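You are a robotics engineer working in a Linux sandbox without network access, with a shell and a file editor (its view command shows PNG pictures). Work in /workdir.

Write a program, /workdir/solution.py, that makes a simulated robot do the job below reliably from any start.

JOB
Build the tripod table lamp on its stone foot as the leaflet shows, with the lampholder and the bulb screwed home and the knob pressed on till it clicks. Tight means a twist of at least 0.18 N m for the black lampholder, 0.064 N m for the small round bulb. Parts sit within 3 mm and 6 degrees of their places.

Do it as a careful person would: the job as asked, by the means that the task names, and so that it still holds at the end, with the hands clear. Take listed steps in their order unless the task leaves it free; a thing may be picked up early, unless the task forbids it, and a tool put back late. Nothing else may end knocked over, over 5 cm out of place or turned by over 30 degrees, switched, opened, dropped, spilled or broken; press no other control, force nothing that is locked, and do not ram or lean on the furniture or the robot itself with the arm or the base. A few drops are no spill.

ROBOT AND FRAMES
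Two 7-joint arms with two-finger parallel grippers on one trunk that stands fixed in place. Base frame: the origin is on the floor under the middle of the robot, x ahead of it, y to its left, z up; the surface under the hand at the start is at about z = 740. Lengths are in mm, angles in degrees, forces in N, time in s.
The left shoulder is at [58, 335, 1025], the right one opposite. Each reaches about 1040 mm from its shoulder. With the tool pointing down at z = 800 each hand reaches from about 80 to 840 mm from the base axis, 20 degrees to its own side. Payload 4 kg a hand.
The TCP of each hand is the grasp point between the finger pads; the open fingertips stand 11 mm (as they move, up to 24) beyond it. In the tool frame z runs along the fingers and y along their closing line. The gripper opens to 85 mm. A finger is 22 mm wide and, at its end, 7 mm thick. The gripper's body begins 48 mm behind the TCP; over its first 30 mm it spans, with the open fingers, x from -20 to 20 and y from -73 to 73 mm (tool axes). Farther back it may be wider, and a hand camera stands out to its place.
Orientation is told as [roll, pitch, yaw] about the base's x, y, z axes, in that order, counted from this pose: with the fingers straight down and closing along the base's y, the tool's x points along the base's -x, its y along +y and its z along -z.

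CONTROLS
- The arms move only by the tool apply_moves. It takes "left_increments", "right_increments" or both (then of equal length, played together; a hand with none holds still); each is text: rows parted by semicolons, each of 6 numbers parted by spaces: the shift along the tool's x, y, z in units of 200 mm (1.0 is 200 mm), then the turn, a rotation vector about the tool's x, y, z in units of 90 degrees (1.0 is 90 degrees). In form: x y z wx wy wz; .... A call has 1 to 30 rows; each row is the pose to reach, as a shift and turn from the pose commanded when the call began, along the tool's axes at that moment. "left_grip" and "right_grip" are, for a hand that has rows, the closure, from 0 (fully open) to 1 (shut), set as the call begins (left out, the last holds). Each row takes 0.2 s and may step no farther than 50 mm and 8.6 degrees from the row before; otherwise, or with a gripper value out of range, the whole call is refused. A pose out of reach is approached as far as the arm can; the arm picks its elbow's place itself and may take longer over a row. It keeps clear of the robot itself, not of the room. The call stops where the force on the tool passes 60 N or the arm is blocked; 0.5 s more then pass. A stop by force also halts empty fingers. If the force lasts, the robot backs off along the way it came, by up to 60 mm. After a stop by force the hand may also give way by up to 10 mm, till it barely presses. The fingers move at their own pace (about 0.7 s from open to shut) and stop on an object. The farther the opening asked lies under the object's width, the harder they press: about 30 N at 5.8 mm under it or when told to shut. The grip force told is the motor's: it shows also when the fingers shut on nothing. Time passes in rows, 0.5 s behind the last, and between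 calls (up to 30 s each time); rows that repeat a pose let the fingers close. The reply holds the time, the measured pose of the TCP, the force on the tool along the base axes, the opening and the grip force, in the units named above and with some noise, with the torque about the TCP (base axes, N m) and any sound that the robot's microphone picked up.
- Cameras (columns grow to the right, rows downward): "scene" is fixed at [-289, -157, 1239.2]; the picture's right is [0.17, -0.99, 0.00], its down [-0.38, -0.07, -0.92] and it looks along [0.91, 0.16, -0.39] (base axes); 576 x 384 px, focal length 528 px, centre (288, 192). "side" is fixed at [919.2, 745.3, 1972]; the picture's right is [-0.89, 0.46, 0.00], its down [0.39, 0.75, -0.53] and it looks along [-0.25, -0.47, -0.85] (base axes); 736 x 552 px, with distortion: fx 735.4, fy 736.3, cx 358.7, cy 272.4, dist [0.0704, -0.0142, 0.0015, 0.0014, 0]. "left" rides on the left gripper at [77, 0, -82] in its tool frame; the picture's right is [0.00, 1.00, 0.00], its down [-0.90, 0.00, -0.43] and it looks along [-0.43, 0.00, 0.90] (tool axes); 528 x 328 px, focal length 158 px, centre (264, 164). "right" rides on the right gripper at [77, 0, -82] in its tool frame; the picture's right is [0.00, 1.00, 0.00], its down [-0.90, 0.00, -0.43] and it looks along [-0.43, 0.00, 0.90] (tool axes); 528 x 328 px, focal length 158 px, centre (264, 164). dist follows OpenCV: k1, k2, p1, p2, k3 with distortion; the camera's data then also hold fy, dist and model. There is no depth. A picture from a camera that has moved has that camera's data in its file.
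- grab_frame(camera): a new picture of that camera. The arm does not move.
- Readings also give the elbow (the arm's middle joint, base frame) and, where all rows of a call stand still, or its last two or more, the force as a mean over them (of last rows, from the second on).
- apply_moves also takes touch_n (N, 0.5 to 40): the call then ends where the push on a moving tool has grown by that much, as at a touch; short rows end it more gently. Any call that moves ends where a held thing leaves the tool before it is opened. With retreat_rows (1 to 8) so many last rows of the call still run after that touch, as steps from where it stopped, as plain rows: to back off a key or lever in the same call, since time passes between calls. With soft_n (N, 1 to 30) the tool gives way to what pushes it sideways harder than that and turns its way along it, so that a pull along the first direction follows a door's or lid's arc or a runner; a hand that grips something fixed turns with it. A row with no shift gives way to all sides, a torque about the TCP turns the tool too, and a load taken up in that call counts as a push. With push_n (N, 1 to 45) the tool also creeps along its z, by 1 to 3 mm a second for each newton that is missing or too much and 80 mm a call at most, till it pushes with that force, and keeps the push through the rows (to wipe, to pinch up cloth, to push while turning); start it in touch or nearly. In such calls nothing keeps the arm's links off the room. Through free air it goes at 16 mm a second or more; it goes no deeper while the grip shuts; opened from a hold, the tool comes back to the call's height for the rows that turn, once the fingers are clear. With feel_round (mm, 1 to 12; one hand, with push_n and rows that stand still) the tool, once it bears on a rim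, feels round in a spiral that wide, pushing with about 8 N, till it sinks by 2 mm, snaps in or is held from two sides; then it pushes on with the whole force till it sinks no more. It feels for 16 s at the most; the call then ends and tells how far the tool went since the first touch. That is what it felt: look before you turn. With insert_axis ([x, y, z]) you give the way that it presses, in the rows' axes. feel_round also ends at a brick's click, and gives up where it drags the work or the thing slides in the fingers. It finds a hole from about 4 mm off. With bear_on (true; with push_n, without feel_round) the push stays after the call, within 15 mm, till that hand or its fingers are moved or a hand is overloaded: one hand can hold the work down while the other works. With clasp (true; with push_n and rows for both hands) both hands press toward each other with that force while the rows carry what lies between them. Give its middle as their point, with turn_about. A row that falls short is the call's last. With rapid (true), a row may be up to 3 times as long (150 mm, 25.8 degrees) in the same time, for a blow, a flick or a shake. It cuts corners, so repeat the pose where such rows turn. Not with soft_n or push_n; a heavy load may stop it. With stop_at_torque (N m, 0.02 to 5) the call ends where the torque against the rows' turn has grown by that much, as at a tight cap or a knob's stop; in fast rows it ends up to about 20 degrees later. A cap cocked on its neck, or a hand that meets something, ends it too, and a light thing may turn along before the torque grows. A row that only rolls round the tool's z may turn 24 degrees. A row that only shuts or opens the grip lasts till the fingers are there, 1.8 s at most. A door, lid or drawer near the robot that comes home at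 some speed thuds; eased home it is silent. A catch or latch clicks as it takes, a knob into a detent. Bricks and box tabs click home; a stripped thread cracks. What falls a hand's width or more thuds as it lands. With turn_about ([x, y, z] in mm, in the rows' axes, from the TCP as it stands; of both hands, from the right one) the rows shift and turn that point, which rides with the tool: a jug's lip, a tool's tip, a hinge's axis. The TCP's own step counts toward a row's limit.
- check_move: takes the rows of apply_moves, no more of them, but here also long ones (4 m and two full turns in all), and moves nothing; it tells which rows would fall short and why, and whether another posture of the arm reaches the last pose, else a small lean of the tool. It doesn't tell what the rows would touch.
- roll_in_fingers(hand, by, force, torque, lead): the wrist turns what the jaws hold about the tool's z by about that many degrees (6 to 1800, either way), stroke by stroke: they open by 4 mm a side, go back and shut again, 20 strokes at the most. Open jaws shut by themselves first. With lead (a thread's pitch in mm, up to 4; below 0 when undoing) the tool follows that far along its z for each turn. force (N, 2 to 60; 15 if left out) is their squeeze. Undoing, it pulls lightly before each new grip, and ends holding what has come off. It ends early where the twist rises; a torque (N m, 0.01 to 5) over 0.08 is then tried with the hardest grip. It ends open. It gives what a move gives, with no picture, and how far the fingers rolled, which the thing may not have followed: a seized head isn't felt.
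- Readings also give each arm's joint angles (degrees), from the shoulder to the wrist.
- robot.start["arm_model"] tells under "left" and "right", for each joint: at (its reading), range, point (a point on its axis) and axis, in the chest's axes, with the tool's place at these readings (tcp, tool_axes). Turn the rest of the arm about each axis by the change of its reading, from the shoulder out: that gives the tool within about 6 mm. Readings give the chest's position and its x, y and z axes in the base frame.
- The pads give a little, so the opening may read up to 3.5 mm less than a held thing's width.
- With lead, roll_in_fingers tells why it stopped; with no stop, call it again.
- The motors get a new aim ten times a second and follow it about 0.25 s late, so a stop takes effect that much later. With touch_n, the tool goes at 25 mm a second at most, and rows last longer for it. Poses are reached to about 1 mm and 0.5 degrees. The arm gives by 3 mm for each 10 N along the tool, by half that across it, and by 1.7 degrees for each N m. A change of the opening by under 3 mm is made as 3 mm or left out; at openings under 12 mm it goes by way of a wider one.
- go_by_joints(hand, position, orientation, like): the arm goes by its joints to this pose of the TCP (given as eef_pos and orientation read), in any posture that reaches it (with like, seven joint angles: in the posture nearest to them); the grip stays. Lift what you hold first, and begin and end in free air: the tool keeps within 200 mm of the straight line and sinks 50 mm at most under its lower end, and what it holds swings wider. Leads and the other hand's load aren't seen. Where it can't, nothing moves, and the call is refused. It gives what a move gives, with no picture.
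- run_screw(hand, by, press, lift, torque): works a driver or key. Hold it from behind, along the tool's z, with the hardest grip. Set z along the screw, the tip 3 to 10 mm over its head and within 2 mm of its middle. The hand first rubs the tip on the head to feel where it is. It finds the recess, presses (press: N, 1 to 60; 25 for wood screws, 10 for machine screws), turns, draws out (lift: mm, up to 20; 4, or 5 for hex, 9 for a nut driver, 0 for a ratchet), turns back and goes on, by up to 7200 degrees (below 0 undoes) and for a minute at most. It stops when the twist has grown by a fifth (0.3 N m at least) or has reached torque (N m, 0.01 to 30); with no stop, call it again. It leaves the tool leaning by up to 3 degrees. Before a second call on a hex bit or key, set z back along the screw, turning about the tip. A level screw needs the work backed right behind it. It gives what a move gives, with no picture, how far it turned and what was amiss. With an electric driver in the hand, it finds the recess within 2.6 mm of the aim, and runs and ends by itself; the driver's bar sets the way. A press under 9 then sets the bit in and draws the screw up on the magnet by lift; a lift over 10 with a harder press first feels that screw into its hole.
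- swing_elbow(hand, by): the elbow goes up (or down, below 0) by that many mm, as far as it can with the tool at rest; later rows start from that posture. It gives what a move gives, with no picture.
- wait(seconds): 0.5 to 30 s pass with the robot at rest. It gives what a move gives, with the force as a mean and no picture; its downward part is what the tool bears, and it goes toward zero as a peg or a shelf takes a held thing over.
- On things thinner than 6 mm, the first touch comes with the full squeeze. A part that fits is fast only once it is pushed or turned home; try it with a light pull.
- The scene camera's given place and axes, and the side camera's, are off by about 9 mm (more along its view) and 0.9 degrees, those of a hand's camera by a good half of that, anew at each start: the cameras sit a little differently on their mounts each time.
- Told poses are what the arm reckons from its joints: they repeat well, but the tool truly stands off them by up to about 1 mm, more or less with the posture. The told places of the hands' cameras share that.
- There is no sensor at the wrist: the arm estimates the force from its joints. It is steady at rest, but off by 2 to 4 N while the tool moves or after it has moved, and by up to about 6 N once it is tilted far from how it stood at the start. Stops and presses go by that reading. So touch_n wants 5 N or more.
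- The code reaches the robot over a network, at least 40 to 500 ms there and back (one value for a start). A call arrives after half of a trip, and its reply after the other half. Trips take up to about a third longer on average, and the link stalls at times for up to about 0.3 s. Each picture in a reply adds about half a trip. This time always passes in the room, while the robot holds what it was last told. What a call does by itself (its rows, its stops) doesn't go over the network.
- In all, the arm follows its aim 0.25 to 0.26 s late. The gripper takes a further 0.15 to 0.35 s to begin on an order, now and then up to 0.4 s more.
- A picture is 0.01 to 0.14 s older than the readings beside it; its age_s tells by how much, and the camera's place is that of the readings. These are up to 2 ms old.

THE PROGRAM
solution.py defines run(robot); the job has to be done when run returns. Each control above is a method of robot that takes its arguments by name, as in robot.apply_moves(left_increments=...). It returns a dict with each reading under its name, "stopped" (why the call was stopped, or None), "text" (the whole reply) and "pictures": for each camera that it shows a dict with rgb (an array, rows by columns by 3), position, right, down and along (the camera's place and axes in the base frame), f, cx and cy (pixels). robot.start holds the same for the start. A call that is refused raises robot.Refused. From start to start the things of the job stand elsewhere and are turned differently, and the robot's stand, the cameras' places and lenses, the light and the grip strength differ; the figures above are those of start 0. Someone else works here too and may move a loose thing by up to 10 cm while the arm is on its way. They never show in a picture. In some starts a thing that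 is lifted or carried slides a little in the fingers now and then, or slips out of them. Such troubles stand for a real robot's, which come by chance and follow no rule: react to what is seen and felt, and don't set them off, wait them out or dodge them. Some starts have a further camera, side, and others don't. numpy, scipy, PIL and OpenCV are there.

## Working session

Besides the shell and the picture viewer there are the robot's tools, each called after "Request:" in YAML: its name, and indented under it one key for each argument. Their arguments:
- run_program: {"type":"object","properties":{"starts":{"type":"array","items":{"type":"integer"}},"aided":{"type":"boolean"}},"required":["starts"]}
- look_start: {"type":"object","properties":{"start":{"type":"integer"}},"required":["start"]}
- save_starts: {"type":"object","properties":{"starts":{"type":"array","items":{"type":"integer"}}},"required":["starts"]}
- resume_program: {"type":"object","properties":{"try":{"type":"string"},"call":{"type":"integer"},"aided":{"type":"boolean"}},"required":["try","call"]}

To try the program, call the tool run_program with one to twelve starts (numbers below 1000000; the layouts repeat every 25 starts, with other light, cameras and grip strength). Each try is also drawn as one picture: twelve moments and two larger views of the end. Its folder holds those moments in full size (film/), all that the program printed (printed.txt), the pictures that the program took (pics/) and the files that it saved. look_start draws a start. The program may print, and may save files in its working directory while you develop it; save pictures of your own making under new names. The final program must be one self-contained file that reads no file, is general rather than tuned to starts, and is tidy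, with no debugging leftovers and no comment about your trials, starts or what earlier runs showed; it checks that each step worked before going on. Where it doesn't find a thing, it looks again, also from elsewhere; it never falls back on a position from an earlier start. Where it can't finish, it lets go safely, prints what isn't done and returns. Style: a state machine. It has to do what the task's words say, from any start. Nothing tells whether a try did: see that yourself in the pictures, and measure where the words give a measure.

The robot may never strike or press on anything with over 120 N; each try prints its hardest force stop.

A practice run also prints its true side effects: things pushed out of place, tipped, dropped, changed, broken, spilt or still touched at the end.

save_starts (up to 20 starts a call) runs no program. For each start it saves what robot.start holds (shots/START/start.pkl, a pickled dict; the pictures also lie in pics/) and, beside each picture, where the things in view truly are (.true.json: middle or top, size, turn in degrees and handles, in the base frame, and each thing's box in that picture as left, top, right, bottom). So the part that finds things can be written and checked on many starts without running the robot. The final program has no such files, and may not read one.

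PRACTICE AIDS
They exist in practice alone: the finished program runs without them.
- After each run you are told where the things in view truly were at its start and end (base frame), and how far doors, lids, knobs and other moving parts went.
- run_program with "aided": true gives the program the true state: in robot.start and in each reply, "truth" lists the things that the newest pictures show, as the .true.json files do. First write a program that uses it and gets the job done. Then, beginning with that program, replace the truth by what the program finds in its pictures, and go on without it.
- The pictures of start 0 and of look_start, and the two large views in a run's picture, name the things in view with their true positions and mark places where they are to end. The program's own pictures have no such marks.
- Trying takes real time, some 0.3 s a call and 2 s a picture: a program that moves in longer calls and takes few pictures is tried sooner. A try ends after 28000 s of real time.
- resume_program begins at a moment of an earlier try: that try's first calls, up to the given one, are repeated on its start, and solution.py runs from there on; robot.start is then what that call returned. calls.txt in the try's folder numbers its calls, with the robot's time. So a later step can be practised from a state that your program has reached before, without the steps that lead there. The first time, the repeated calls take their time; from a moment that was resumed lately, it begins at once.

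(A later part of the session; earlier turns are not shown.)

```bash
cd /workdir && sed -n 241,480p src/f_hands.py
```

```text
def plan_down(scene, take, name, ways, prospects=None, beat=-1e3, fixed=False):
    """Adds the best of these berths to the plan for taking a part, or gives None. Unless fixed, the grip is drawn up to suit."""
    shape, cloud, best = WHOLE[name.split()[0]], scene.cloud([name]), None
    for cost, base, paths in ways:
        if paths and take.worth - cost > beat and workable(paths[0][0] * take.grip, 3 if base else 9):
            grip = take.grip if fixed else drawn_up(take.grip, take.width, shape, paths[0][0], -3)
            so_far, origin = take.worth - cost - norm(grip.p - take.grip.p) / 2, scene[base].frame if base else Frame()
            for path in paths:
                needed = beat + 0.5 - so_far - (prospects.at_most(path[0]) if prospects else 0)
                worth = merit(take.hand, [frame * grip for frame in path], take.wide, cloud, needed) if needed < 0 else None
                if worth is not None and worth > needed:
                    worth += so_far + (prospects.worth(base, path[0]) if prospects else 0)
                    if worth > beat:
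                        beat, best = worth, take._replace(worth=worth, grip=grip, base=base, path=[origin.inverse() * frame for frame in path])
    return best


def pickups(thing, part):
    """The grips on a part as it lies, as (cost, width, spin, grip); the cheapest first."""
    grips = []
    for cost, width, spin, line in part.pinches(thing.shape):
        frame = spun(thing.frame, spin)
        for angle, side in itertools.product(range(5, 360, 10), (0, 180)) if slope(frame * line) < OFF_LEVEL else ():
            deep = line * Frame(R=turn((0, angle, 0))) * standing(0, 0, 9 - finger_tip(width), side)
            if workable(frame * deep, OFF_LEVEL):
                grip = drawn_up(deep, width, thing.shape, frame, 2)
                awkward = norm(grip.p - deep.p) / 2 + slope(frame * grip) / 2 + abs(levelled(frame * grip).tilt - 10) / 15
                grips.append((cost + awkward, width, spin, grip))
    return sorted(grips, key=lambda way: way[0])


def plan_rest(scene, name, hands, last=False):
    """The best way to take a part as it lies and put it down better, or None. With last, it has to be ready for use then."""
    thing, cloud, best = scene[name], scene.cloud([name]), None
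    grips, prospects = pickups(thing, PARTS[name]), None if last else Prospects(scene, name, hands)
    ways = {(hand, spin): list(berths(scene, name, hand, spun(thing.frame, spin).R)) for hand in hands for spin in {way[2] for way in grips}}
    for final, (cost, width, spin, grip), hand in itertools.product((True, False)[:2 - last], grips, hands):
        frame, cost, beat = spun(thing.frame, spin), cost + (0 if hand.mount.fitted else 3), best.worth if best else -1e3
        useful = [(price, base, paths) for price, base, paths in ways[hand, spin]
                  if paths and final == (not price) and -price - cost > beat and workable(paths[0][0] * grip, 9)]
        take = merit(hand, [frame.shifted(UP * z) * grip for z in (0, 35)], width + 9, cloud, beat + cost) if useful else None
        if take is not None and clearance(frame * grip, width + 4, thing.cloud) > 0:
            best = plan_down(scene, Plan(take - cost, hand, grip, width, width + 9, spin, None, None), name, useful, prospects, beat) or best
    return best


def plan_shift(scene, site, hands):
    """The best way to carry the foot by its rod to a site, or None."""
    foot, cloud = scene["foot"].frame, scene.cloud(["foot"])
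    swing = wrap(site.yaw - foot.yaw)
    way = [spun(foot, swing * share).shifted((site.p - foot.p) * share + UP * 30) for share in np.linspace(0, 1, int(abs(swing) / 30) + 2)]
    paths = [[spun(frame, spin) for frame in (foot, *way, site)] for spin in ROUND]
    ways = [(best_path(hand, paths, grip, FOOT.wide, cloud), cost, hand, grip) for cost, grip in FOOT.grips() for hand in hands]
    plans = [Plan(way[0] - cost, hand, grip, FOOT.width, FOOT.wide, way[1][0].yaw - foot.yaw, None, way[1])
             for way, cost, hand, grip in ways if way]
    return max(plans, key=lambda plan: plan.worth, default=None)


def rehearse(scene, site, hands, names, beat):
    """The merit of the hardest of these steps with the foot at this site, or None if it does not beat the one given."""
    scene, worst = scene.copy(), 0.0
    scene.place("foot", site)
    for name, for_good in [(name, False) for name in names if name == "bulb"] + [(name, True) for name in names]:
        plan = plan_part(scene, name, hands)
        if not plan or plan.worth <= beat:
            return None
        worst = min(worst, plan.worth)
        if for_good:
            scene.seat(name, "foot", plan.path[0])
    return worst


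FOOT_ROOM = 82.0
SITE_SHIFTS, SITE_WAYS = (15, 30, 45, 60, 80, 100, 120, 145, 170), np.array([0, 25, -25, 50, -50, 80, -80])
SITE_SPINS = (0, 25, -25, 55, -55, 90, -90, 120, -120, 150, -150)


def sites(scene, hands):
    """Where the foot can be put, as (cost, frame): toward the robot, on the table, and with a free straight way there."""
    foot = scene.group("foot")
    start, cloud = foot.frame.p, scene.cloud(foot.members)
    yield 0.0, foot.frame
    if not plan_shift(scene, foot.frame, hands):
        return
    low = cloud[cloud[:, 2] < TABLE_Z + 130, :2]
    middle = bearing(np.mean([hand.shoulder for hand in hands], axis=0) - start)
    for shift in [0 * UP] + [heading(way) * length for length in SITE_SHIFTS for way in middle + SITE_WAYS]:
        gaps = [np.linalg.norm(low - place[:2], axis=1).min() for place in between(start, start + shift, 12, 0)]
        if min(gaps) > min(FOOT_ROOM, gaps[0] - 1) and scene.ground.distance(start + shift) < max(-60, scene.ground.distance(start) + 1):
            for spin in SITE_SPINS[:None if foot.members & set(RACK_SLOTS) else 5]:
                if spin or shift.any():
                    yield 3 + norm(shift) / 9 + abs(spin) / 10, spun(foot.frame, spin).shifted(shift)


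def choose_site(scene, hands, names, good_enough):
    """Where to do these steps: where the foot stands if that is good enough, else as near to it as will do; or None."""
    best = (-70.0, None)
    for cost, site in sorted(sites(scene, hands), key=lambda entry: entry[0]):
        if best[0] + cost > good_enough:
            break
        worst = rehearse(scene, site, hands, names, best[0] + cost + 0.5)
        if worst is not None and (not cost or plan_shift(scene, site, hands)):
            best = (worst - cost, site)
            log("site", cost, site.p - scene["foot"].frame.p, wrap(site.yaw - scene["foot"].frame.yaw), worst, len(names))  #dbg
    return best[1]


GENTLY = {"step": 3.5, "touch_n": 10}
PARKING_Z = 1140.0
PLAIN_POSTURE = (-50, 20, 0, 80, 0, 80, 0)


def thinned(start, poses, step, turn_step):
    """Leaves out the poses that rows of this length can skip."""
    kept, last = [], start
    for pose, following in zip(poses, poses[1:]):
        if norm(following.p - last.p) > step or np.hypot(following.azimuth - last.azimuth, following.tilt - last.tilt) > turn_step:
            kept.append(pose)
            last = pose
    return kept + poses[-1:]


class Hand(Arm):
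    """An arm with its camera and what it holds. The hold is the load's frame in the tool's."""

    def __init__(self, robot, side):
        super().__init__(robot, side)
        self.mount = Mount()
        self.load = self.hold = self.imprint = None
        self.held_at, self.slid = 0.0, False

    @property
    def skin(self):
        points = hand_skin(self.opening)
        return np.vstack([points, self.hold.out(self.load.shape.cloud)]) if self.load else points

    @property
    def carried(self):
        """Where the load is, by the arm's readings."""
        return self.tool * self.hold

    @property
    def level(self):
        return self.carried.p[2] - TABLE_Z

    def look(self):
        self.rest()
        self.mind_load()
        self.trim()
        picture = self.robot.grab_frame(camera=self.side)["pictures"][self.side]
        keep(self, picture)  #dbg
        return View(picture, self.mount, self.tool, self.opening, self.load and self.load.at(self.carried))

    def pose_for(self, frame):
        """The tool pose that puts the load at this frame."""
        return self.near(levelled(frame * self.hold.inverse(), self.hold.p))

    def near(self, pose):
        return Pose(pose.p, self.aim.azimuth + wrap(pose.azimuth - self.aim.azimuth), pose.tilt)

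    def parked(self):
        return self.from_polar((50 * self.outward, 430, PARKING_Z, 0, 0))

    def straighten(self):
        """Goes up and, by its joints, to its parking place with the elbow on top; tells whether it did."""
        self.follow([self.within_reach(self.aim.at_height(z)) for z in np.arange(PARKING_Z, self.aim.p[2], -25)[::-1]], step=30)
        return self.tool.p[2] > PARKING_Z - 135 and self.go_by_joints(self.parked(), PLAIN_POSTURE)

    @property
    def wound_up(self):
        return abs(self.read("joint angles")[0]) > 100 or abs(self.read("joint angles")[2]) > 90

    def aloft(self, pose):
        """The pose raised till the hand and its load are above all the loose things."""
        return pose.shifted(UP * max(0.0, TRAVEL_FLOOR - pose.out(self.skin)[:, 2].min()))

    def follow(self, waypoints, **options):
        stopped = super().follow(waypoints, **options)
        self.mind_load()
        return stopped

    @property
    def emptied(self):
        return self.opening < self.held_at - 4

    def mind_load(self):
        if self.load and self.emptied:
            raise Trouble("the %s has slipped out of the fingers" % self.load.name)

    def move(self, *waypoints, **options):
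        self.sweep([self.near(pose) for pose in waypoints], **options)

    def sweep(self, waypoints, **options):
        stopped = self.follow(waypoints, **options)
        if stopped:
            raise Trouble("the %s hand was stopped: %s" % (self.side, stopped))

    def lower(self, pose, force=7.0, step=1.5):
        """Goes toward a pose till it touches something; tells whether it did."""
        return bool(self.follow([self.near(pose)], step=step, touch_n=force))

    def rise(self, by, step=10.0):
        """Goes straight up, as far as the arm reaches."""
        top = next((up for up in np.arange(by, 0, -3.0) if self.ease(self.aim.shifted(UP * up)) > -3), 0.0)
        self.move(self.aim.shifted(UP * top), step=step)

    def grasp(self, thing, grip, width):
        self.set_opening(0)
        self.rest()
        if not width - 3.5 < self.opening < width + 2:
            raise Trouble("the fingers are %.1f mm apart on the %s" % (self.opening, thing.name))
        off = self.tool.inverse() * thing.frame * grip
        self.load, self.hold, self.imprint = thing, Frame(off.p * (1, 0, 1), turn(turn_of(off.R) * (0, 1, 0))) * grip.inverse(), None
        self.held_at, self.slid = self.opening, False
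        log("grasp", thing.name, "op", self.opening, "off", off.p, turn_of(off.R))  #dbg

    def release(self, opening):
        self.load = None
        self.set_opening(opening)

    def track(self, view, others=(), touch=None):
        """Takes account of any slide of the load in the fingers; tells how far that has moved its underside."""
        self.imprint = self.imprint or Imprint(view, view.loads[0])
        if view.hidden(self.carried.out(self.imprint.points), others).mean() > 0.35:
            log("track hidden")  #dbg
            return 0.0
        slide, margin = self.imprint.slide(view, self.hold, touch)
        before, end_on = self.hold, self.load.kind == "leg" and self.hold.p[0] < 10
        if end_on and margin > 5:
            log("track end on", slide.p[::2], turn_of(slide.R)[1], margin)  #dbg
            raise Misfit("the %s has slid in the fingers" % self.load.name)
        if not end_on and margin > (3 if self.slid or touch else 5):
            self.hold, self.slid = slide * self.hold, True
        log("track", self.load.name, slide.p[::2], "turn %.1f" % turn_of(slide.R)[1], "under", view.tool.R @ ((slide * before).p - before.p), "margin %.1f" % margin, "SLID" if before is not self.hold else "")  #dbg
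        return norm(self.hold.p - before.p)
```

```bash
cd /workdir && cat src/g_bench.py
```

```text
# ---------------------------------------------------------------- getting about and finding things

# Where to look for the foot: the hand, and the bearing and distance from its shoulder.
OVERVIEWS = ((0, -25, 600), (0, 15, 480), (1, 20, 600), (1, -20, 520), (0, 55, 480), (1, 50, 480))
# What is looked for, and how: the spacing of the places and the turns that are tried, and the least match of colours and edges.
SEARCHES = {"foot": (8, (0,), 1.1), "leaflet": (10, range(0, 360, 5), 1.3), "shade": (6, (0,), 1.0),
            "board": (6, range(0, 360, 8), 0.85), "rack": (6, range(0, 360, 8), 1.25),
            "tube": (4, (0,), 1.2), "cup": (5, (0,), 1.2), "collar": (5, (0,), 1.25)}
KIT_SPREAD, MOVE_SPREAD, FALL_SPREAD = 480, 150, 250
ROUND_ABOUT = [0 * UP] + [heading(way) * 140 for way in (0, 120, 240)]
GLIMPSED, RECOGNISED, UNMISTAKABLE = 1.3, 1.4, 1.6  # ratings
OVERHEAD = 325  # the least height of a camera over the table at which the fingers clear the foot's rod


class Moved(Trouble):
    """A thing is not where it was last seen."""

    def __init__(self, name):
        super().__init__("the %s is not where it was" % name)
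        self.name = name


def seats(scene, name):
    """The free places where a part can stand in something, as (base, slot)."""
    part = PARTS[name]
    return part.homes(scene) + [("foot", path[0].shifted(UP * (part.rest - part.seat))) for path in part.paths(scene)]


def gone(view, thing, others, slack=1.0):
    """Whether a picture shows too few of a thing's edges for it to be there."""
    share, count = support([view], thing, others, slack)
    return count >= 10 and share < 0.42 - 3 / count


def rating(views, thing, others):
    """How well the pictures show a thing where it is, by its colours and its edges."""
    share, count = support(views, thing, others)
    return 1.5 * likeness(views, thing.shape, thing.frame.p[None], thing.frame.R)[0] + share * count / (count + 8)


def variants(views, thing, inner):
    """A thing that may be propped up on something: as guessed, tipped to suit the colours, and a leg rolled over from there too."""
    yield thing.at(thing.frame)
    tipped = thing.at(tumbled(views, thing, inner.out(WHOLE[thing.kind].middle)))
    yield tipped
    if thing.kind == "leg":
        yield thing.at(tipped.frame * inner * LEG_ROLL * inner.inverse())


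def sightings(scene, name, views, centre, half):
    """Where the pictures may show a part that could lie anyhow round this place: (rating, frame), the likeliest first."""
    part, kind, others, close = PARTS[name], name.split()[0], scene.standing(), half < 100
    places = Heights(scene.cloud(["leaflet"]), margin=5).surfaces(area(centre, half, 3 if close else 4.5, TABLE_Z))
    found, props = [], cKDTree(scene.cloud())
    guesses = [(Thing(name, scene[base].frame * slot), Frame()) for base, slot in seats(scene, name)]
    for thing in [thing.at(thing.frame) for thing, _ in guesses]:
        fit(views, {thing: (0.7, 0.7, 1, 0, 0, 1)}, (2, 1.5), others)
        found.append((rating(views, thing, others) + 0.3, thing.frame))
    for shape, inner in RESTS[kind][not part.stands:]:
        for turns in np.arange(0, 360, 10 if part is LEG else 30).reshape(2, -1) if 1 < inner.lean < 179 else [[0]]:
            guesses += [(Thing(name, frame, shape), inner) for frame in scan(views, shape, places, yaws(turns), 4 - close - (len(turns) > 1))]
    for thing, inner in guesses:
        fit(views, {thing: ON_TABLE}, (4, 3), others)
        if name in MARKS:
            turn_by_marks(views, thing, *MARKS[name])
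        fit(views, {thing: ON_TABLE}, (2, 1.5), others)
        found.append((rating(views, thing, others), thing.frame * inner))
        for loose in variants(views, thing, inner) if close else ():
            fit(views, {loose: (8, 8, 8, 15, 15, 15)}, (6, 4, 3, 2, 1.5), others, pivot=inner.out(WHOLE[kind].middle))
            cloud = (loose.frame * inner).out(WHOLE[kind].cloud)
            rise = cloud[:, 2].min() - TABLE_Z
            doubt = 0.05 if props.query(cloud)[0].min() < 7 else 0.3 if rise > 2 else 0.15
            found.append((rating(views, loose, others) - doubt - 0.1 * max(0.0, -2 - rise), loose.frame * inner))
    return sorted(found, key=lambda entry: -entry[0])


def right_way_round(views, thing, others, before):
    """The thing's frame, or that with its ends swapped: whichever the pictures show, else the one that points as it did before."""
    ends, axis = [thing.frame, thing.frame * thing.shape.flip], unit(thing.shape.middle)
    if thing.kind in EITHER_WAY_UP:
        return min(ends, key=lambda frame: frame.lean)
    marks = []
    for frame in ends:
        end = Thing(thing.name, frame, ENDS["leg"] if thing.kind == "leg" else thing.shape)
        fit(views, {end: (1.5,) * 6}, (2, 1.5, 1.5), others, pivot=thing.shape.middle)
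        end.shape = ENDS[thing.kind]
        seen = [support(views, end, others, slack) for slack in (0.4, 0.7, 1.0)]
        habit = (25 if thing.kind == "leg" else 3) * (frame.R @ axis) @ (before.R @ axis)
        marks.append(np.mean([(share - 0.3) * count for share, count in seen]) + habit)
    log("ends", np.array(marks))  #dbg
    return ends[np.argmax(marks)]


class Bench:
    """The two hands and the scene they work in."""

    def __init__(self, robot):
        self.robot, self.scene = robot, Scene()
        self.hands = [Hand(robot, "left"), Hand(robot, "right")]
        self.busy, self.doubts, self.fallen = list(self.hands), [], set()

    def nearest(self, point):
        return min(self.hands, key=lambda hand: norm(hand.shoulder - point))

    def other(self, hand):
        return self.hands[hand is self.hands[0]]

    def cross(self, hand, goal):
        """Goes over everything to the lowest free place above the goal."""
        heights, skin = Heights(self.scene.cloud(), self.scene.unseen_top), hand.skin
        start, end = hand.aim, hand.unwound(goal)
        for _ in range(3):
            start, end = (hand.within_reach(heights.above(pose, skin)) for pose in (start, end))
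        route = find_route(hand, start, end, skin, heights)
        if route is None:
            raise Trouble("the %s hand has no free way" % hand.side)
        rise, crossing, descent, roomy = route
        for stretch, step in (([start] + rise, 20), (crossing, 45 if roomy else 20), (descent, 20)):
            if stretch and (len(stretch) > 1 or norm(stretch[0].p - hand.aim.p) > 1):
                sinking = stretch[-1].p[2] < min(hand.aim.p[2], hand.aloft(stretch[-1]).p[2]) - 10
                pace = GENTLY if sinking else {"step": step}
                hand.sweep(thinned(hand.aim, stretch, step, step / 5.5), turn_step=step / 5.5, **pace)

    def park(self, hand):
        if not (hand.wound_up and hand.straighten()):
            self.cross(hand, hand.parked())
            hand.go_by_joints(hand.aim, PLAIN_POSTURE)

    def travel(self, hand, goal):
        for other in self.busy:
            if other is not hand:
                self.park(other)
        self.busy = [hand]
        if hand.wound_up and norm(goal.p - hand.aim.p) + abs(wrap(goal.azimuth - hand.aim.azimuth)) > 60:
            hand.straighten()
        self.cross(hand, goal)

    def approach(self, hand, goal):
        self.travel(hand, goal)
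        if norm(goal.p - hand.aim.p) > 1:
            hand.move(goal, **GENTLY)

    def look_at(self, hand, point, twist, height, tilt=25, beyond=0):
        """A picture from this height over a point of the table and so far beyond it, or as near to that as is free and in reach."""
        azimuth = bearing(point - hand.shoulder) + twist
        eye = np.array([point[0], point[1], TABLE_Z + height]) + heading(azimuth) * beyond
        pose = Pose(eye - tool_axes(azimuth, tilt) @ CAMERA_MOUNT.p, azimuth, tilt)
        self.travel(hand, hand.within_reach(hand.unwound(pose), 8))
        return hand.look()

    def look_round(self, hand, point, height=430, beyond=0):
        views = [self.look_at(hand, point, twist, height, beyond=beyond) for twist in (-75, 0, 75)]
        if not hand.mount.known:
            seat_camera(views)
        return views

    def find(self, name, views, centre, half):
        """Looks for a thing that stands on the table, in these pictures and round a place; tells whether they show it."""
        scene = self.scene
        thing = scene.group(name) if name in scene.things else joined(name, Frame(), TRAYS.get(name, {}))
        others, with_legs = scene.standing(thing.members), name == "foot" and thing.members & set(RACK_SLOTS)
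        spacing, turns, least = (6, range(-56, 57, 8), 0.85) if with_legs else SEARCHES[name]
        for view in views if "leaflet" in scene.things else ():
            view.blank(scene["leaflet"])
        places = Heights(scene.cloud(thing.members), margin=5).free(area(centre, half, spacing, TABLE_Z))
        found = []
        for frame in scan(views, thing.shape, places, yaws(thing.frame.yaw + np.array(turns))):
            candidate = thing.at(frame)
            if name in MARKS and not with_legs:
                fit(views, {candidate: ON_TABLE}, (4, 3), others)
                turn_by_marks(views, candidate, *MARKS[name])
            fit(views, {candidate: ON_TABLE}, (4, 3, 2), others)
            colours = likeness(views, thing.shape, candidate.frame.p[None], candidate.frame.R)[0]
            found.append((colours + support(views, candidate, others, 1.5)[0], candidate.frame))
        quality, frame = max(found, key=lambda entry: entry[0])
        log("find", name, frame.p, frame.yaw, np.array([q for q, _ in found]))  #dbg
        if quality > least:
            fresh = name not in scene.things
            scene.place(name, frame)
            for rider, slot in TRAYS.get(name, {}).items() if fresh else ():
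                scene.seat(rider, name, slot)
        return quality > least

    def find_foot(self):
        """Finds the foot; gives the hand that has looked at it and its pictures."""
        for index, way, distance in OVERVIEWS:
            spot = self.hands[index].shoulder + heading(way) * distance
            views = [self.look_at(self.hands[index], spot, 0, 445)]
            guess = scan(views, SHAPES["foot"], area(spot, 450, 8, TABLE_Z), [EYE], 1)[0].p
            log("overview", guess, likeness(views, SHAPES["foot"], guess[None]))  #dbg
            if likeness(views, SHAPES["foot"], guess[None])[0] > 0.45:
                hand = self.nearest(guess)
                views = self.look_round(hand, guess)
                if self.find("foot", views, guess, MOVE_SPREAD):
                    return hand, views
        raise Trouble("the foot is nowhere to be seen")

    def survey(self):
        """Finds all things of the job."""
        self.busy = [hand for hand in self.busy if not hand.straighten()]
        hand, views = self.find_foot()
        centre, seen = self.scene["foot"].frame.p, list(views)
        spots = [centre + heading(bearing(centre) + way) * 260 for way in (90, 180, -90, 0)]
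        while True:
            missing = [name for name in SEARCHES if name not in self.scene.things and not self.find(name, seen, centre, KIT_SPREAD)]
            if not missing:
                break
            if not spots:
                raise Trouble("not to be seen: the " + ", the ".join(missing))
            seen = views + self.look_round(self.nearest(spots[0]), spots.pop(0), 400)
        self.scene.mark_ground()
        views = self.calibrate(hand, views)
        for twist in (60, -60, 120, -120):
            views.append(self.look_at(hand, self.scene["foot"].frame.p, twist, OVERHEAD))
            self.confirm(views[-1:], "foot", 5)
            if turn_by_shaft(views[6:], self.scene["foot"]):
                return
        raise Trouble("the knob's shaft is not to be seen")

    def calibrate(self, hand, views=None):
        """Fits the camera's mount to pictures of the things from far and near; gives these pictures."""
        scene = self.scene
        hand.set_opening(FULL_OPENING)
        views = views or self.look_round(hand, scene["foot"].frame.p, 400)
        views += [self.look_at(hand, scene["board"].frame.p, twist, 200, 10) for twist in (70, -70, 0)]
        views.append(self.look_at(hand, scene["foot"].frame.p, 0, OVERHEAD))
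        seat_camera(views)
        groups = scene.groups(["leaflet"])
        for reaches in ((4, 3, 2), (2, 1.5, 1.5)):
            fit(views, dict.fromkeys(groups, ON_TABLE), reaches, scene.standing(), mounts=[hand.mount])
        for group in groups:
            log("cal", group.name, group.frame.p, group.frame.yaw, *support(views, group, scene.standing()))  #dbg
            if support(views, group, scene.standing())[0] > 0.55:
                scene.place(group.name, group.frame)
        log("mount", hand.side, hand.mount.offset)  #dbg
        hand.mount.fitted = True
        return views

    def ready(self, hand):
        """Tells whether the hand's camera was calibrated already, and sees to it if not."""
        was_fitted = hand.mount.fitted
        if not was_fitted:
            self.calibrate(hand)
        return was_fitted

    def search(self, hand, name):
        """Looks for a thing that is no longer where it was: from above that place, then from round about."""
        centre = self.scene[name].frame.p
        for shift in ROUND_ABOUT:
            if self.find(name, self.look_round(hand, centre + shift, 380, -180 * bool(hand.load)), centre, MOVE_SPREAD + norm(shift)):
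                return
        raise Trouble("the %s is nowhere to be seen" % name)

    def clear_view(self, hand):
        self.travel(hand, hand.aloft(hand.aim))
        if not hand.load:
            hand.set_opening(FULL_OPENING)

    def examine(self, hand, name, frame):
        """Takes a close look at a part that seems to be at this frame; tells whether it is thereabouts, and notes how."""
        scene, shape, part = self.scene, WHOLE[name.split()[0]], PARTS[name]
        middle = frame.out(shape.middle)
        scene.place(name, frame, shape)
        self.clear_view(hand)
        views = [self.look_at(hand, middle, twist, middle[2] - TABLE_Z + 140, tilt, beyond)
                 for twist, tilt, beyond in ((-135, 0, 77), (-45, 0, 77), (0, 15, 0), (45, 0, 77), (135, 0, 77))]
        del scene.things[name]
        quality, frame = sightings(scene, name, views, middle, 45)[0]
        log("examine", name, quality, frame.out(shape.middle), "lean %.1f" % frame.lean, "axis", frame.R[:, 2])  #dbg
        witness(self, name, views, frame)  #dbg
        if quality < RECOGNISED:
            return False
        scene.place(name, right_way_round(views, Thing(name, frame, shape), scene.standing(), scene.last_seen[name]), shape)
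        for base, slot in seats(scene, name):
            off = (scene[base].frame * slot).inverse() * scene[name].frame
            if norm(off.p[:2]) < 3 and part.seat - part.rest - 3.5 < off.p[2] < 3.5 and off.lean < 8 and (part is not LEG or abs(off.yaw) < 15):
                scene.seat(name, base, slot.shifted(UP * np.clip(off.p[2], part.seat - part.rest, 0) * (base == "foot")))
                log("seated", name, base, off.p, off.lean)  #dbg
        return True

    def seek(self, hand, name):
        """Finds a part that is not in the scene: where it was last seen, or from above that place, or from round about."""
        scene, last = self.scene, self.scene.last_seen[name]
        if not hand.load and name not in self.fallen and self.examine(hand, name, last):
            return
        self.fallen.discard(name)
        self.clear_view(hand)
        for shift, known in [(shift, scene.standing()) for shift in ROUND_ABOUT] + [(0 * UP, [scene["leaflet"]])]:
            views = self.look_round(hand, last.p + shift, 350, -50)
            for view, thing in itertools.product(views, known):
                view.blank(thing)
            tried = []
            for quality, frame in sightings(scene, name, views, last.p + shift, FALL_SPREAD):
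                middle = frame.out(WHOLE[name.split()[0]].middle)
                if quality > GLIMPSED and len(tried) < 3 and all(norm(middle - other) > 35 for other in tried):
                    log("glimpse", name, quality, middle, frame.lean)  #dbg
                    tried.append(middle)
                    if hand.load and quality > UNMISTAKABLE:
                        return scene.place(name, frame, WHOLE[name.split()[0]])
                    if not hand.load and self.examine(hand, name, frame):
                        return
        raise Hopeless("the %s is nowhere to be seen" % name)

    def confirm(self, views, name, turning=2.0):
        """Fits a thing, and what it stands with, to these pictures. The newest of them must show it."""
        scene = self.scene
        group, others = scene.group(scene.base_of(name)), scene.standing()
        before = group.frame  #dbg
        fit(views, {group: (*ON_TABLE[:5], turning)}, (4, 3, 2, 1.5), others)
        log("confirm", group.name, group.frame.p - before.p, wrap(group.frame.yaw - before.yaw), *support(views[-1:], group, others))  #dbg
        if gone(views[-1], group, others):
            raise Moved(group.name)
        scene.place(group.name, group.frame)
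        if name != group.name:
            thing, play = scene[name].at(scene[name].frame), 0.3 if name in RACK_SLOTS else 2.0
            fit(views, {thing: (play, play, 0, 0, 0, 0)}, (2, 1.5, 1.5), others)
            log("confirm", name, thing.frame.p - scene[name].frame.p, *support(views[-1:], thing, others))  #dbg
            if gone(views[-1], thing, others):
                raise Moved(name)
            scene.seat(name, group.name, group.frame.inverse() * thing.frame)

    def mind_neighbours(self, view, name):
        """Checks that the things round this one are still where they were."""
        scene = self.scene
        singles = [scene[rider] for rider in scene.slots("board")]
        for thing in scene.groups(["leaflet"]) + singles:
            near = norm(thing.frame.p - scene[name].frame.p) < 300
            if near and self.doubts.count(thing.name) < 3 and gone(view, thing, scene.standing(), 2.0):
                log("neighbour", thing.name, *support([view], thing, scene.standing(), 2.0))  #dbg
                self.doubts.append(thing.name)
                raise Moved(thing.name)
```

```bash
cd /workdir && cat src/h_fitting.py src/i_job.py
```

```text
# ---------------------------------------------------------------- fitting the parts

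KNOB_HEIGHT = 16.0
MEETING = np.array([430.0, 60.0, 1120.0])
TIGHT = "the twist at the wrist rose"


def spiral(way, stretch, pitch=0.95):
    """Offsets to try round an aim, the likeliest first, where the doubt is so many times greater along this bearing."""
    points = np.array([((i + j % 2 / 2) * pitch, j * 0.866 * pitch, 0) for i in range(-9, 10) for j in range(-5, 6)])
    order = np.argsort(np.hypot(points[:, 0] / stretch, points[:, 1]), kind="stable")
    return list(standing(0, 0, 0, way).out(points[order]))


class Fitter(Bench):
    """Takes the parts and puts them together."""

    def __init__(self, robot):
        super().__init__(robot)
        self.rolled = dict.fromkeys(THREADS, 0.0)

    def take(self, name, plan):
        hand = plan.hand

        def grasp():
            return levelled(spun(self.scene[name].frame, plan.spin) * plan.grip, UP * (finger_tip(plan.width) - 6))
        hand.set_opening(plan.wide)
        self.travel(hand, hand.aloft(grasp()))
        views = [hand.look()]
        self.confirm(views, name)
        self.mind_neighbours(views[0], name)
        self.approach(hand, grasp().shifted(UP * 25))
        views.append(hand.look())
        self.confirm(views, name)
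        hand.move(grasp().shifted(UP * 20))
        hand.move(grasp(), step=3, touch_n=8)
        hand.grasp(self.scene[name].at(spun(self.scene[name].frame, plan.spin)), plan.grip, plan.width)

    def shift_foot(self, plan):
        """Carries the foot to its site, just clear of the table, and looks where it has come to stand."""
        hand = plan.hand
        self.take("foot", plan)
        hand.load = None
        hand.rise(10, step=3)
        for frame in plan.path[2:-1]:
            if hand.follow([hand.pose_for(frame.shifted(-UP * 20))], step=8, turn_step=3):
                break
        hand.lower(hand.aim.shifted(-UP * 12), force=12, step=1)
        self.scene.place("foot", standing(*hand.carried.p[:2], TABLE_Z, hand.carried.yaw - plan.spin))
        self.let_go(hand, FOOT.wide)
        self.confirm([self.look_at(hand, self.scene["foot"].frame.p, twist, OVERHEAD) for twist in (-50, 50)], "foot", 10)

    def let_go(self, hand, opening, rise=45):
        hand.release(opening)
        hand.rise(rise)

    def lay(self, name, plan):
        """Lowers the part till it touches the table, and lets go of it."""
        hand = plan.hand
        self.approach(hand, hand.pose_for(plan.path[0].shifted(UP * 25)))
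        hand.lower(hand.pose_for(plan.path[0].shifted(-UP * 15)))
        self.scene.last_seen[name] = plan.path[0]
        self.let_go(hand, plan.wide)

    def aim(self, name, plan):
        """Brings the part over its place, and takes a fresh bearing on that and on the part."""
        hand, base = plan.hand, plan.base

        def hover():
            return hand.pose_for(self.scene[base].frame * plan.path[-1])
        self.travel(hand, hand.aloft(hover().shifted(-heading(hover().azimuth) * (120 if plan.width > 50 else 60))))
        views = [hand.look()]
        self.confirm(views, base)
        self.mind_neighbours(views[0], base)
        for _ in range(3):
            self.approach(hand, hover())
            views.append(hand.look())
            if hand.track(views[-1], self.scene.standing()) < 1.2:
                break
        self.confirm(views, base)
        hand.move(*[hand.pose_for(self.scene[base].frame * frame) for frame in plan.path[:0:-1]], **GENTLY)

    def probe(self, hand, mouth, depth):
        """Comes down on the mouth, free of the arm's own small errors, and goes on till it touches; gives the level then."""
        force, pace = (5.5, 0.6) if hand.load.kind == "leg" else (7.0, 1.0)
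        for above, step in ((10, 3.0), (6, 2.0), (3, 1.5)):
            if hand.lower(hand.pose_for(mouth.shifted(UP * above)), step=step):
                return hand.level
            hand.trim(hand.hold.p)
        for down, step in ((min(depth, 7), pace), (depth - 9, 3.0), (depth, 1.5)):
            goal = hand.pose_for(mouth.shifted(-UP * down))
            if goal.p[2] < hand.aim.p[2] - 0.5 and hand.lower(goal, force if step < 1 else 7.0, step):
                break
        return hand.level

    def insert(self, hand, mouth, gap, tries):
        """Feels the load into a place that lies this gap below its mouth, trying round the aim where it meets a rim."""
        nominal = mouth.p[2] - TABLE_Z
        offsets, rims = [], []
        for _ in range(tries):
            if not offsets:
                offsets, rims = spiral(hand.aim.azimuth, 2.2 if hand.slid else 1.01), [nominal] * 2
                if gap < 6:
                    rims = [self.probe(hand, mouth.shifted(heading(hand.aim.azimuth + 90) * 4.5), 6)] * 2
                    log("rim", rims[0])  #dbg
                    hand.rise(8, step=3)
            log("offset", offsets[0][:2])  #dbg
            level = self.probe(hand, mouth.shifted(offsets.pop(0)), gap + 6.5)
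            log("try", hand.load.name, "level %.1f" % level, "off", (hand.carried.p - mouth.p)[:2], "F", hand.force)  #dbg
            if level < nominal - gap - 4.5:
                hand.rise(nominal + 12 - level, step=4)
                break
            if level < np.median(rims[-3:]) - gap + min(6, 0.45 * gap):
                return
            on_rim = -4 < level - nominal < 10
            touch = (hand.tool, mouth.p[2] - 0.5) if on_rim else None
            rims += [level] if on_rim else []
            hand.rise(max(4.0, nominal + 12 - level), step=4)
            if hand.track(hand.look(), self.scene.standing(), touch) > 1.2:
                offsets = []
        raise Misfit("the %s does not go in" % hand.load.name)

    def inspect(self, hand):
        """Shows the load to the other hand's camera from the side, to learn how it sits in the fingers."""
        other, side = self.other(hand), hand.outward
        self.ready(other)
        place = MEETING * (1, side, 1)
        self.travel(hand, Pose(place, 0, 0))
        self.busy.append(other)
        self.cross(other, Pose(place + (0, -170 * side, 48) - tool_axes(90 * side, 58) @ CAMERA_MOUNT.p, 90 * side, 58))
        for azimuth in (0, -25, 25):
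            hand.move(Pose(place, azimuth, 0))
            hand.rest()
            share, slide = slide_from_aside(other.look(), hand.tool, hand.opening, hand.load.at(hand.carried))
            log("inspect", share, slide.p[::2], turn_of(slide.R)[1])  #dbg
            if share > 0.55:
                hand.hold, hand.imprint, hand.slid = slide * hand.hold, None, True
                hand.track(hand.look())
                return

    def leave(self, name, plan):
        """Lets go of a part that is in its place, and draws the hand clear."""
        hand, part = plan.hand, PARTS[name]
        self.scene.seat(name, "foot", plan.path[0])
        if part is LEG:
            hand.release(17)
            out = self.scene[name].frame.R[:, 0]
            hand.move(hand.aim.shifted(out * 4 + UP * 12), hand.aim.shifted(out * 10 + UP * 45), step=8)
        else:
            self.let_go(hand, part.wide, 30)

    def press_knob(self, hand):
        """Presses the knob with the edge of the shut fingers till it clicks."""
        hand.set_opening(0)
        edge = hand.aim.R @ (2 - PAD_HALF, 0, finger_tip(0))
        on_top = Pose(self.scene["knob"].frame.p + UP * KNOB_HEIGHT - edge, hand.aim.azimuth, hand.aim.tilt)
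        for step in (1.5, 3.0, 4.5):
            hand.move(on_top.shifted(UP * 14), on_top.shifted(UP * 5), step=5)
            hand.lower(on_top.shifted(-UP * 25), force=38, step=step)
            note(hand, "pressed")  #dbg
            hand.move(on_top.shifted(UP * 25), step=8)
            if hand.clicked:
                return
        raise Trouble("the knob does not click")

    def screw(self, name, plan):
        """Turns a part that sits on its thread till it is tight."""
        hand, part, (lead, torque) = plan.hand, PARTS[name], THREADS[name]
        expected, rolled = 360 * (part.rest - part.seat) / lead, 0.0
        self.scene.seat(name, "foot", plan.path[0])
        if hand.slid:
            hand.release(part.wide)
            hand.move(levelled(self.scene[name].frame.shifted(UP * (part.rest - part.seat)) * plan.grip), step=2, turn_step=2)
        hand.load, tight = None, False
        while not tight and rolled < 2 * expected:
            hand.reply = self.robot.roll_in_fingers(hand=hand.side, by=720, force=20, torque=torque, lead=lead)
            rolled += max(1.0, float(re.search(r"fingers rolled: (-?[\d.]+)", hand.reply["text"]).group(1)))
            tight = TIGHT in (hand.reply["stopped"] or "")
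            log("rolled", rolled, hand.reply["stopped"], hand.tool.p)  #dbg
        hand.aim = hand.measured()
        self.let_go(hand, max(part.wide, hand.opening))
        hand.reset_aim()
        self.rolled[name] += rolled
        if not tight or self.rolled[name] < 0.5 * expected:
            raise Trouble("the %s has not been screwed home" % name)

    def seen_in_place(self, name, hand):
        """Looks whether the part stands in its place on the lamp."""
        scene = self.scene
        self.travel(hand, hand.aloft(hand.aim))
        views = [hand.look()]
        self.confirm(views, "foot", 6 if name in THREADS else 2)
        thing = scene[name].at(scene[name].frame)
        fit(views, {thing: (1, 1, 1, 2, 2, 2)}, (3, 2, 1.5), scene.standing())
        share, count = support(views, thing, scene.standing())
        off = scene[name].frame.inverse() * thing.frame
        log("check", name, off.p, turn_of(off.R), share, count)  #dbg
        return share > 0.5 and count >= 15 and norm(off.p) < 3


# ---------------------------------------------------------------- the job

ATTEMPTS = 12
POOR = -32.0


class Job:
    """The state machine. Each state is a method that gives the next one; a Trouble leads to `recover`."""

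    def __init__(self, robot):
        self.robot, self.fitter = robot, Fitter(robot)
        self.to_do = list(PARTS)
        self.plan = self.trouble = None
        self.surveyed = self.sited = self.tidied = False
        self.failures = self.shifts = 0

    def run(self):
        state = self.survey
        while state:
            TAG[0] = state.__name__ + " " + (self.to_do or [""])[0]  #dbg
            checkpoint(self, state)  #dbg
            try:
                state = state()
            except (Trouble, self.robot.Refused) as trouble:
                log("TROUBLE", trouble)  #dbg
                self.trouble = trouble
                self.failures += ATTEMPTS // 3 if isinstance(trouble, Hopeless) else 1
                state = None if state == self.give_up else self.recover if self.failures < ATTEMPTS + 4 else self.give_up

    @property
    def scene(self):
        return self.fitter.scene

    @property
    def name(self):
        return self.to_do[0]

    @property
    def hand(self):
        """The hand that holds something, or else the one that was at work."""
        return max(self.fitter.busy + self.fitter.hands, key=lambda hand: bool(hand.load))

    @property
    def fastened(self):
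        """Whether the part in turn is one that is screwed or pressed on."""
        return self.name in ("knob", *THREADS)

    def survey(self):
        self.fitter.survey()
        self.surveyed, self.failures = True, 0
        return self.site

    def site(self):
        """Brings the foot to where all the remaining steps can be done, or else the next one, unless it stands there."""
        scene, hands, good_enough = self.scene, self.fitter.hands, -17 - 8 * self.shifts
        site = choose_site(scene, hands, self.to_do, good_enough)
        self.sited = site is scene["foot"].frame
        site = site or choose_site(scene, hands, self.to_do[:1], good_enough)
        if site is None or self.shifts > ATTEMPTS:
            raise Hopeless("there is no place to fit the %s" % self.name)
        if site is scene["foot"].frame:
            self.shifts = 0
            return self.choose
        self.plan = plan_shift(scene, site, hands)
        if self.fitter.ready(self.plan.hand):
            self.shifts += 1
            self.fitter.shift_foot(self.plan)
        return self.site

    def choose(self):
        """Plans the part's way onto the lamp; or, where it has come to lie badly, to a better place first."""
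        scene, hands, ready = self.scene, self.fitter.hands, stands_ready(self.scene, self.name)
        if self.failures >= ATTEMPTS:
            return self.give_up
        plan = plan_part(scene, self.name, hands)
        if not ready or self.failures and not self.tidied and self.name not in scene.riders and (not plan or plan.worth < POOR):
            plan = plan_rest(scene, self.name, hands) or plan
        if not plan and not ready:
            scene.remove(self.name)
            raise Hopeless("there is no getting hold of the %s" % self.name)
        if not plan:
            return self.site
        self.plan = plan
        log("=====", self.name, plan.hand.side, levelled(plan.grip).tilt, levelled(plan.grip).azimuth, plan.worth)  #dbg
        describe(self)  #dbg
        return self.take if self.fitter.ready(plan.hand) else self.choose

    def take(self):
        hand = self.plan.hand
        self.fitter.take(self.name, self.plan)
        if self.scene.base_of(self.name) == "foot":
            return self.fasten
        self.scene.remove(self.name)
        hand.rise(30, step=6)
        hand.track(hand.look())
        return self.carry

    def carry(self):
        if not self.plan.base:
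            self.fitter.lay(self.name, self.plan)
            return self.take_stock
        self.fitter.aim(self.name, self.plan)
        return self.insert

    def insert(self):
        part, plan = PARTS[self.name], self.plan
        mouth, rest = (part.mouth, part.rest) if plan.base == "foot" else (SHAPES[plan.base].height, plan.path[0].p[2])
        place = self.scene[plan.base].frame * plan.path[0]
        plan.hand.clicked = False
        self.fitter.insert(plan.hand, place.shifted(UP * (mouth - plan.path[0].p[2])), mouth - rest, min(8 + 5 * self.failures, 26))
        if plan.base == "foot":
            return self.fasten
        self.scene.last_seen[self.name] = place
        self.fitter.let_go(plan.hand, plan.wide)
        return self.take_stock

    def take_stock(self):
        """Looks how a part has come to rest that was put down to be taken afresh."""
        self.failures, self.tidied = self.failures + 1, True
        self.fitter.seek(self.plan.hand, self.name)
        return self.choose

    def fasten(self):
        if self.name in THREADS:
            self.fitter.screw(self.name, self.plan)
        else:
            self.fitter.leave(self.name, self.plan)
        if self.name == "knob":
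            self.fitter.press_knob(self.plan.hand)
        return self.check

    def check(self):
        if not self.fitter.seen_in_place(self.name, self.plan.hand) and not self.fastened:
            self.scene.remove(self.name)
            self.fitter.seek(self.plan.hand, self.name)
            if self.scene.base_of(self.name) != "foot":
                raise Trouble("the %s has not stayed in its place" % self.name)
        self.to_do.pop(0)
        self.failures, self.tidied = 0, False
        return self.finish if not self.to_do else self.choose if self.sited else self.site

    def recover(self):
        """Gets the hand clear, and notes what has fallen or been moved."""
        scene, hand = self.scene, self.hand
        hand.rest(1.0)
        if hand.load and hand.emptied:
            scene.last_seen[self.name], hand.load, self.tidied = hand.carried, None, False
            self.fitter.fallen.add(self.name)
        if self.plan and hand is self.plan.hand and not hand.load:
            hand.set_opening(max(hand.opening, self.plan.wide))
        if "fell short" in str(self.trouble) or "blocked" in str(self.trouble):
            hand.reset_aim()
            hand.straighten()
        else:
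            hand.rise(30)
        if not hand.load and self.failures >= ATTEMPTS:
            return self.give_up
        return self.look_again if self.surveyed else self.survey

    def look_again(self):
        """Finds what is not where it was, and takes the work up where it stands."""
        scene, hand = self.scene, self.hand
        moved = getattr(self.trouble, "name", None)
        if moved in PARTS:
            scene.remove(moved)
        elif moved:
            self.fitter.search(hand, moved)
            self.sited &= moved != "foot"
        for name in self.to_do[bool(hand.load):]:
            if name not in scene.things and self.failures < ATTEMPTS:
                self.fitter.seek(hand, name)
        if hand.load:
            return self.replan
        if scene.base_of(self.name) == "foot" and not self.fastened:
            return self.check
        return self.choose if self.sited or not stands_ready(scene, self.name) else self.site

    def replan(self):
        """Finds a new way for the part in the fingers: onto the lamp or, if that keeps failing, down to be taken afresh."""
        scene, name, hand = self.scene, self.name, self.hand
        if isinstance(self.trouble, Misfit) and hand.load.kind == "leg":
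            self.fitter.inspect(hand)
        grip, stubborn = hand.hold.inverse(), self.failures >= ATTEMPTS or isinstance(self.trouble, Misfit) and self.failures % 3 == 0
        plan = self.plan.base == "foot" and not stubborn and plan_put(scene, name, hand, grip)
        plan = plan or plan_down(scene, self.plan._replace(grip=grip), name, berths(scene, name, hand, hand.carried.R), fixed=True)
        if not plan:
            raise Hopeless("there is no way to put the %s down" % name)
        self.plan = plan
        describe(self)  #dbg
        return self.carry

    def finish(self):
        for hand in self.fitter.busy:
            self.fitter.cross(hand, hand.parked())
        print("The lamp is built.")

    def give_up(self):
        print("Not done: %s (%s)." % (", ".join(self.to_do), self.trouble))
        hand = self.hand
        if hand.load:
            hand.lower(hand.aim.at_height(TABLE_Z), step=4)
            self.fitter.let_go(hand, self.plan.wide)
        for hand in self.fitter.busy:
            self.fitter.cross(hand, hand.parked())


def run(robot):
    Job(robot).run()
```

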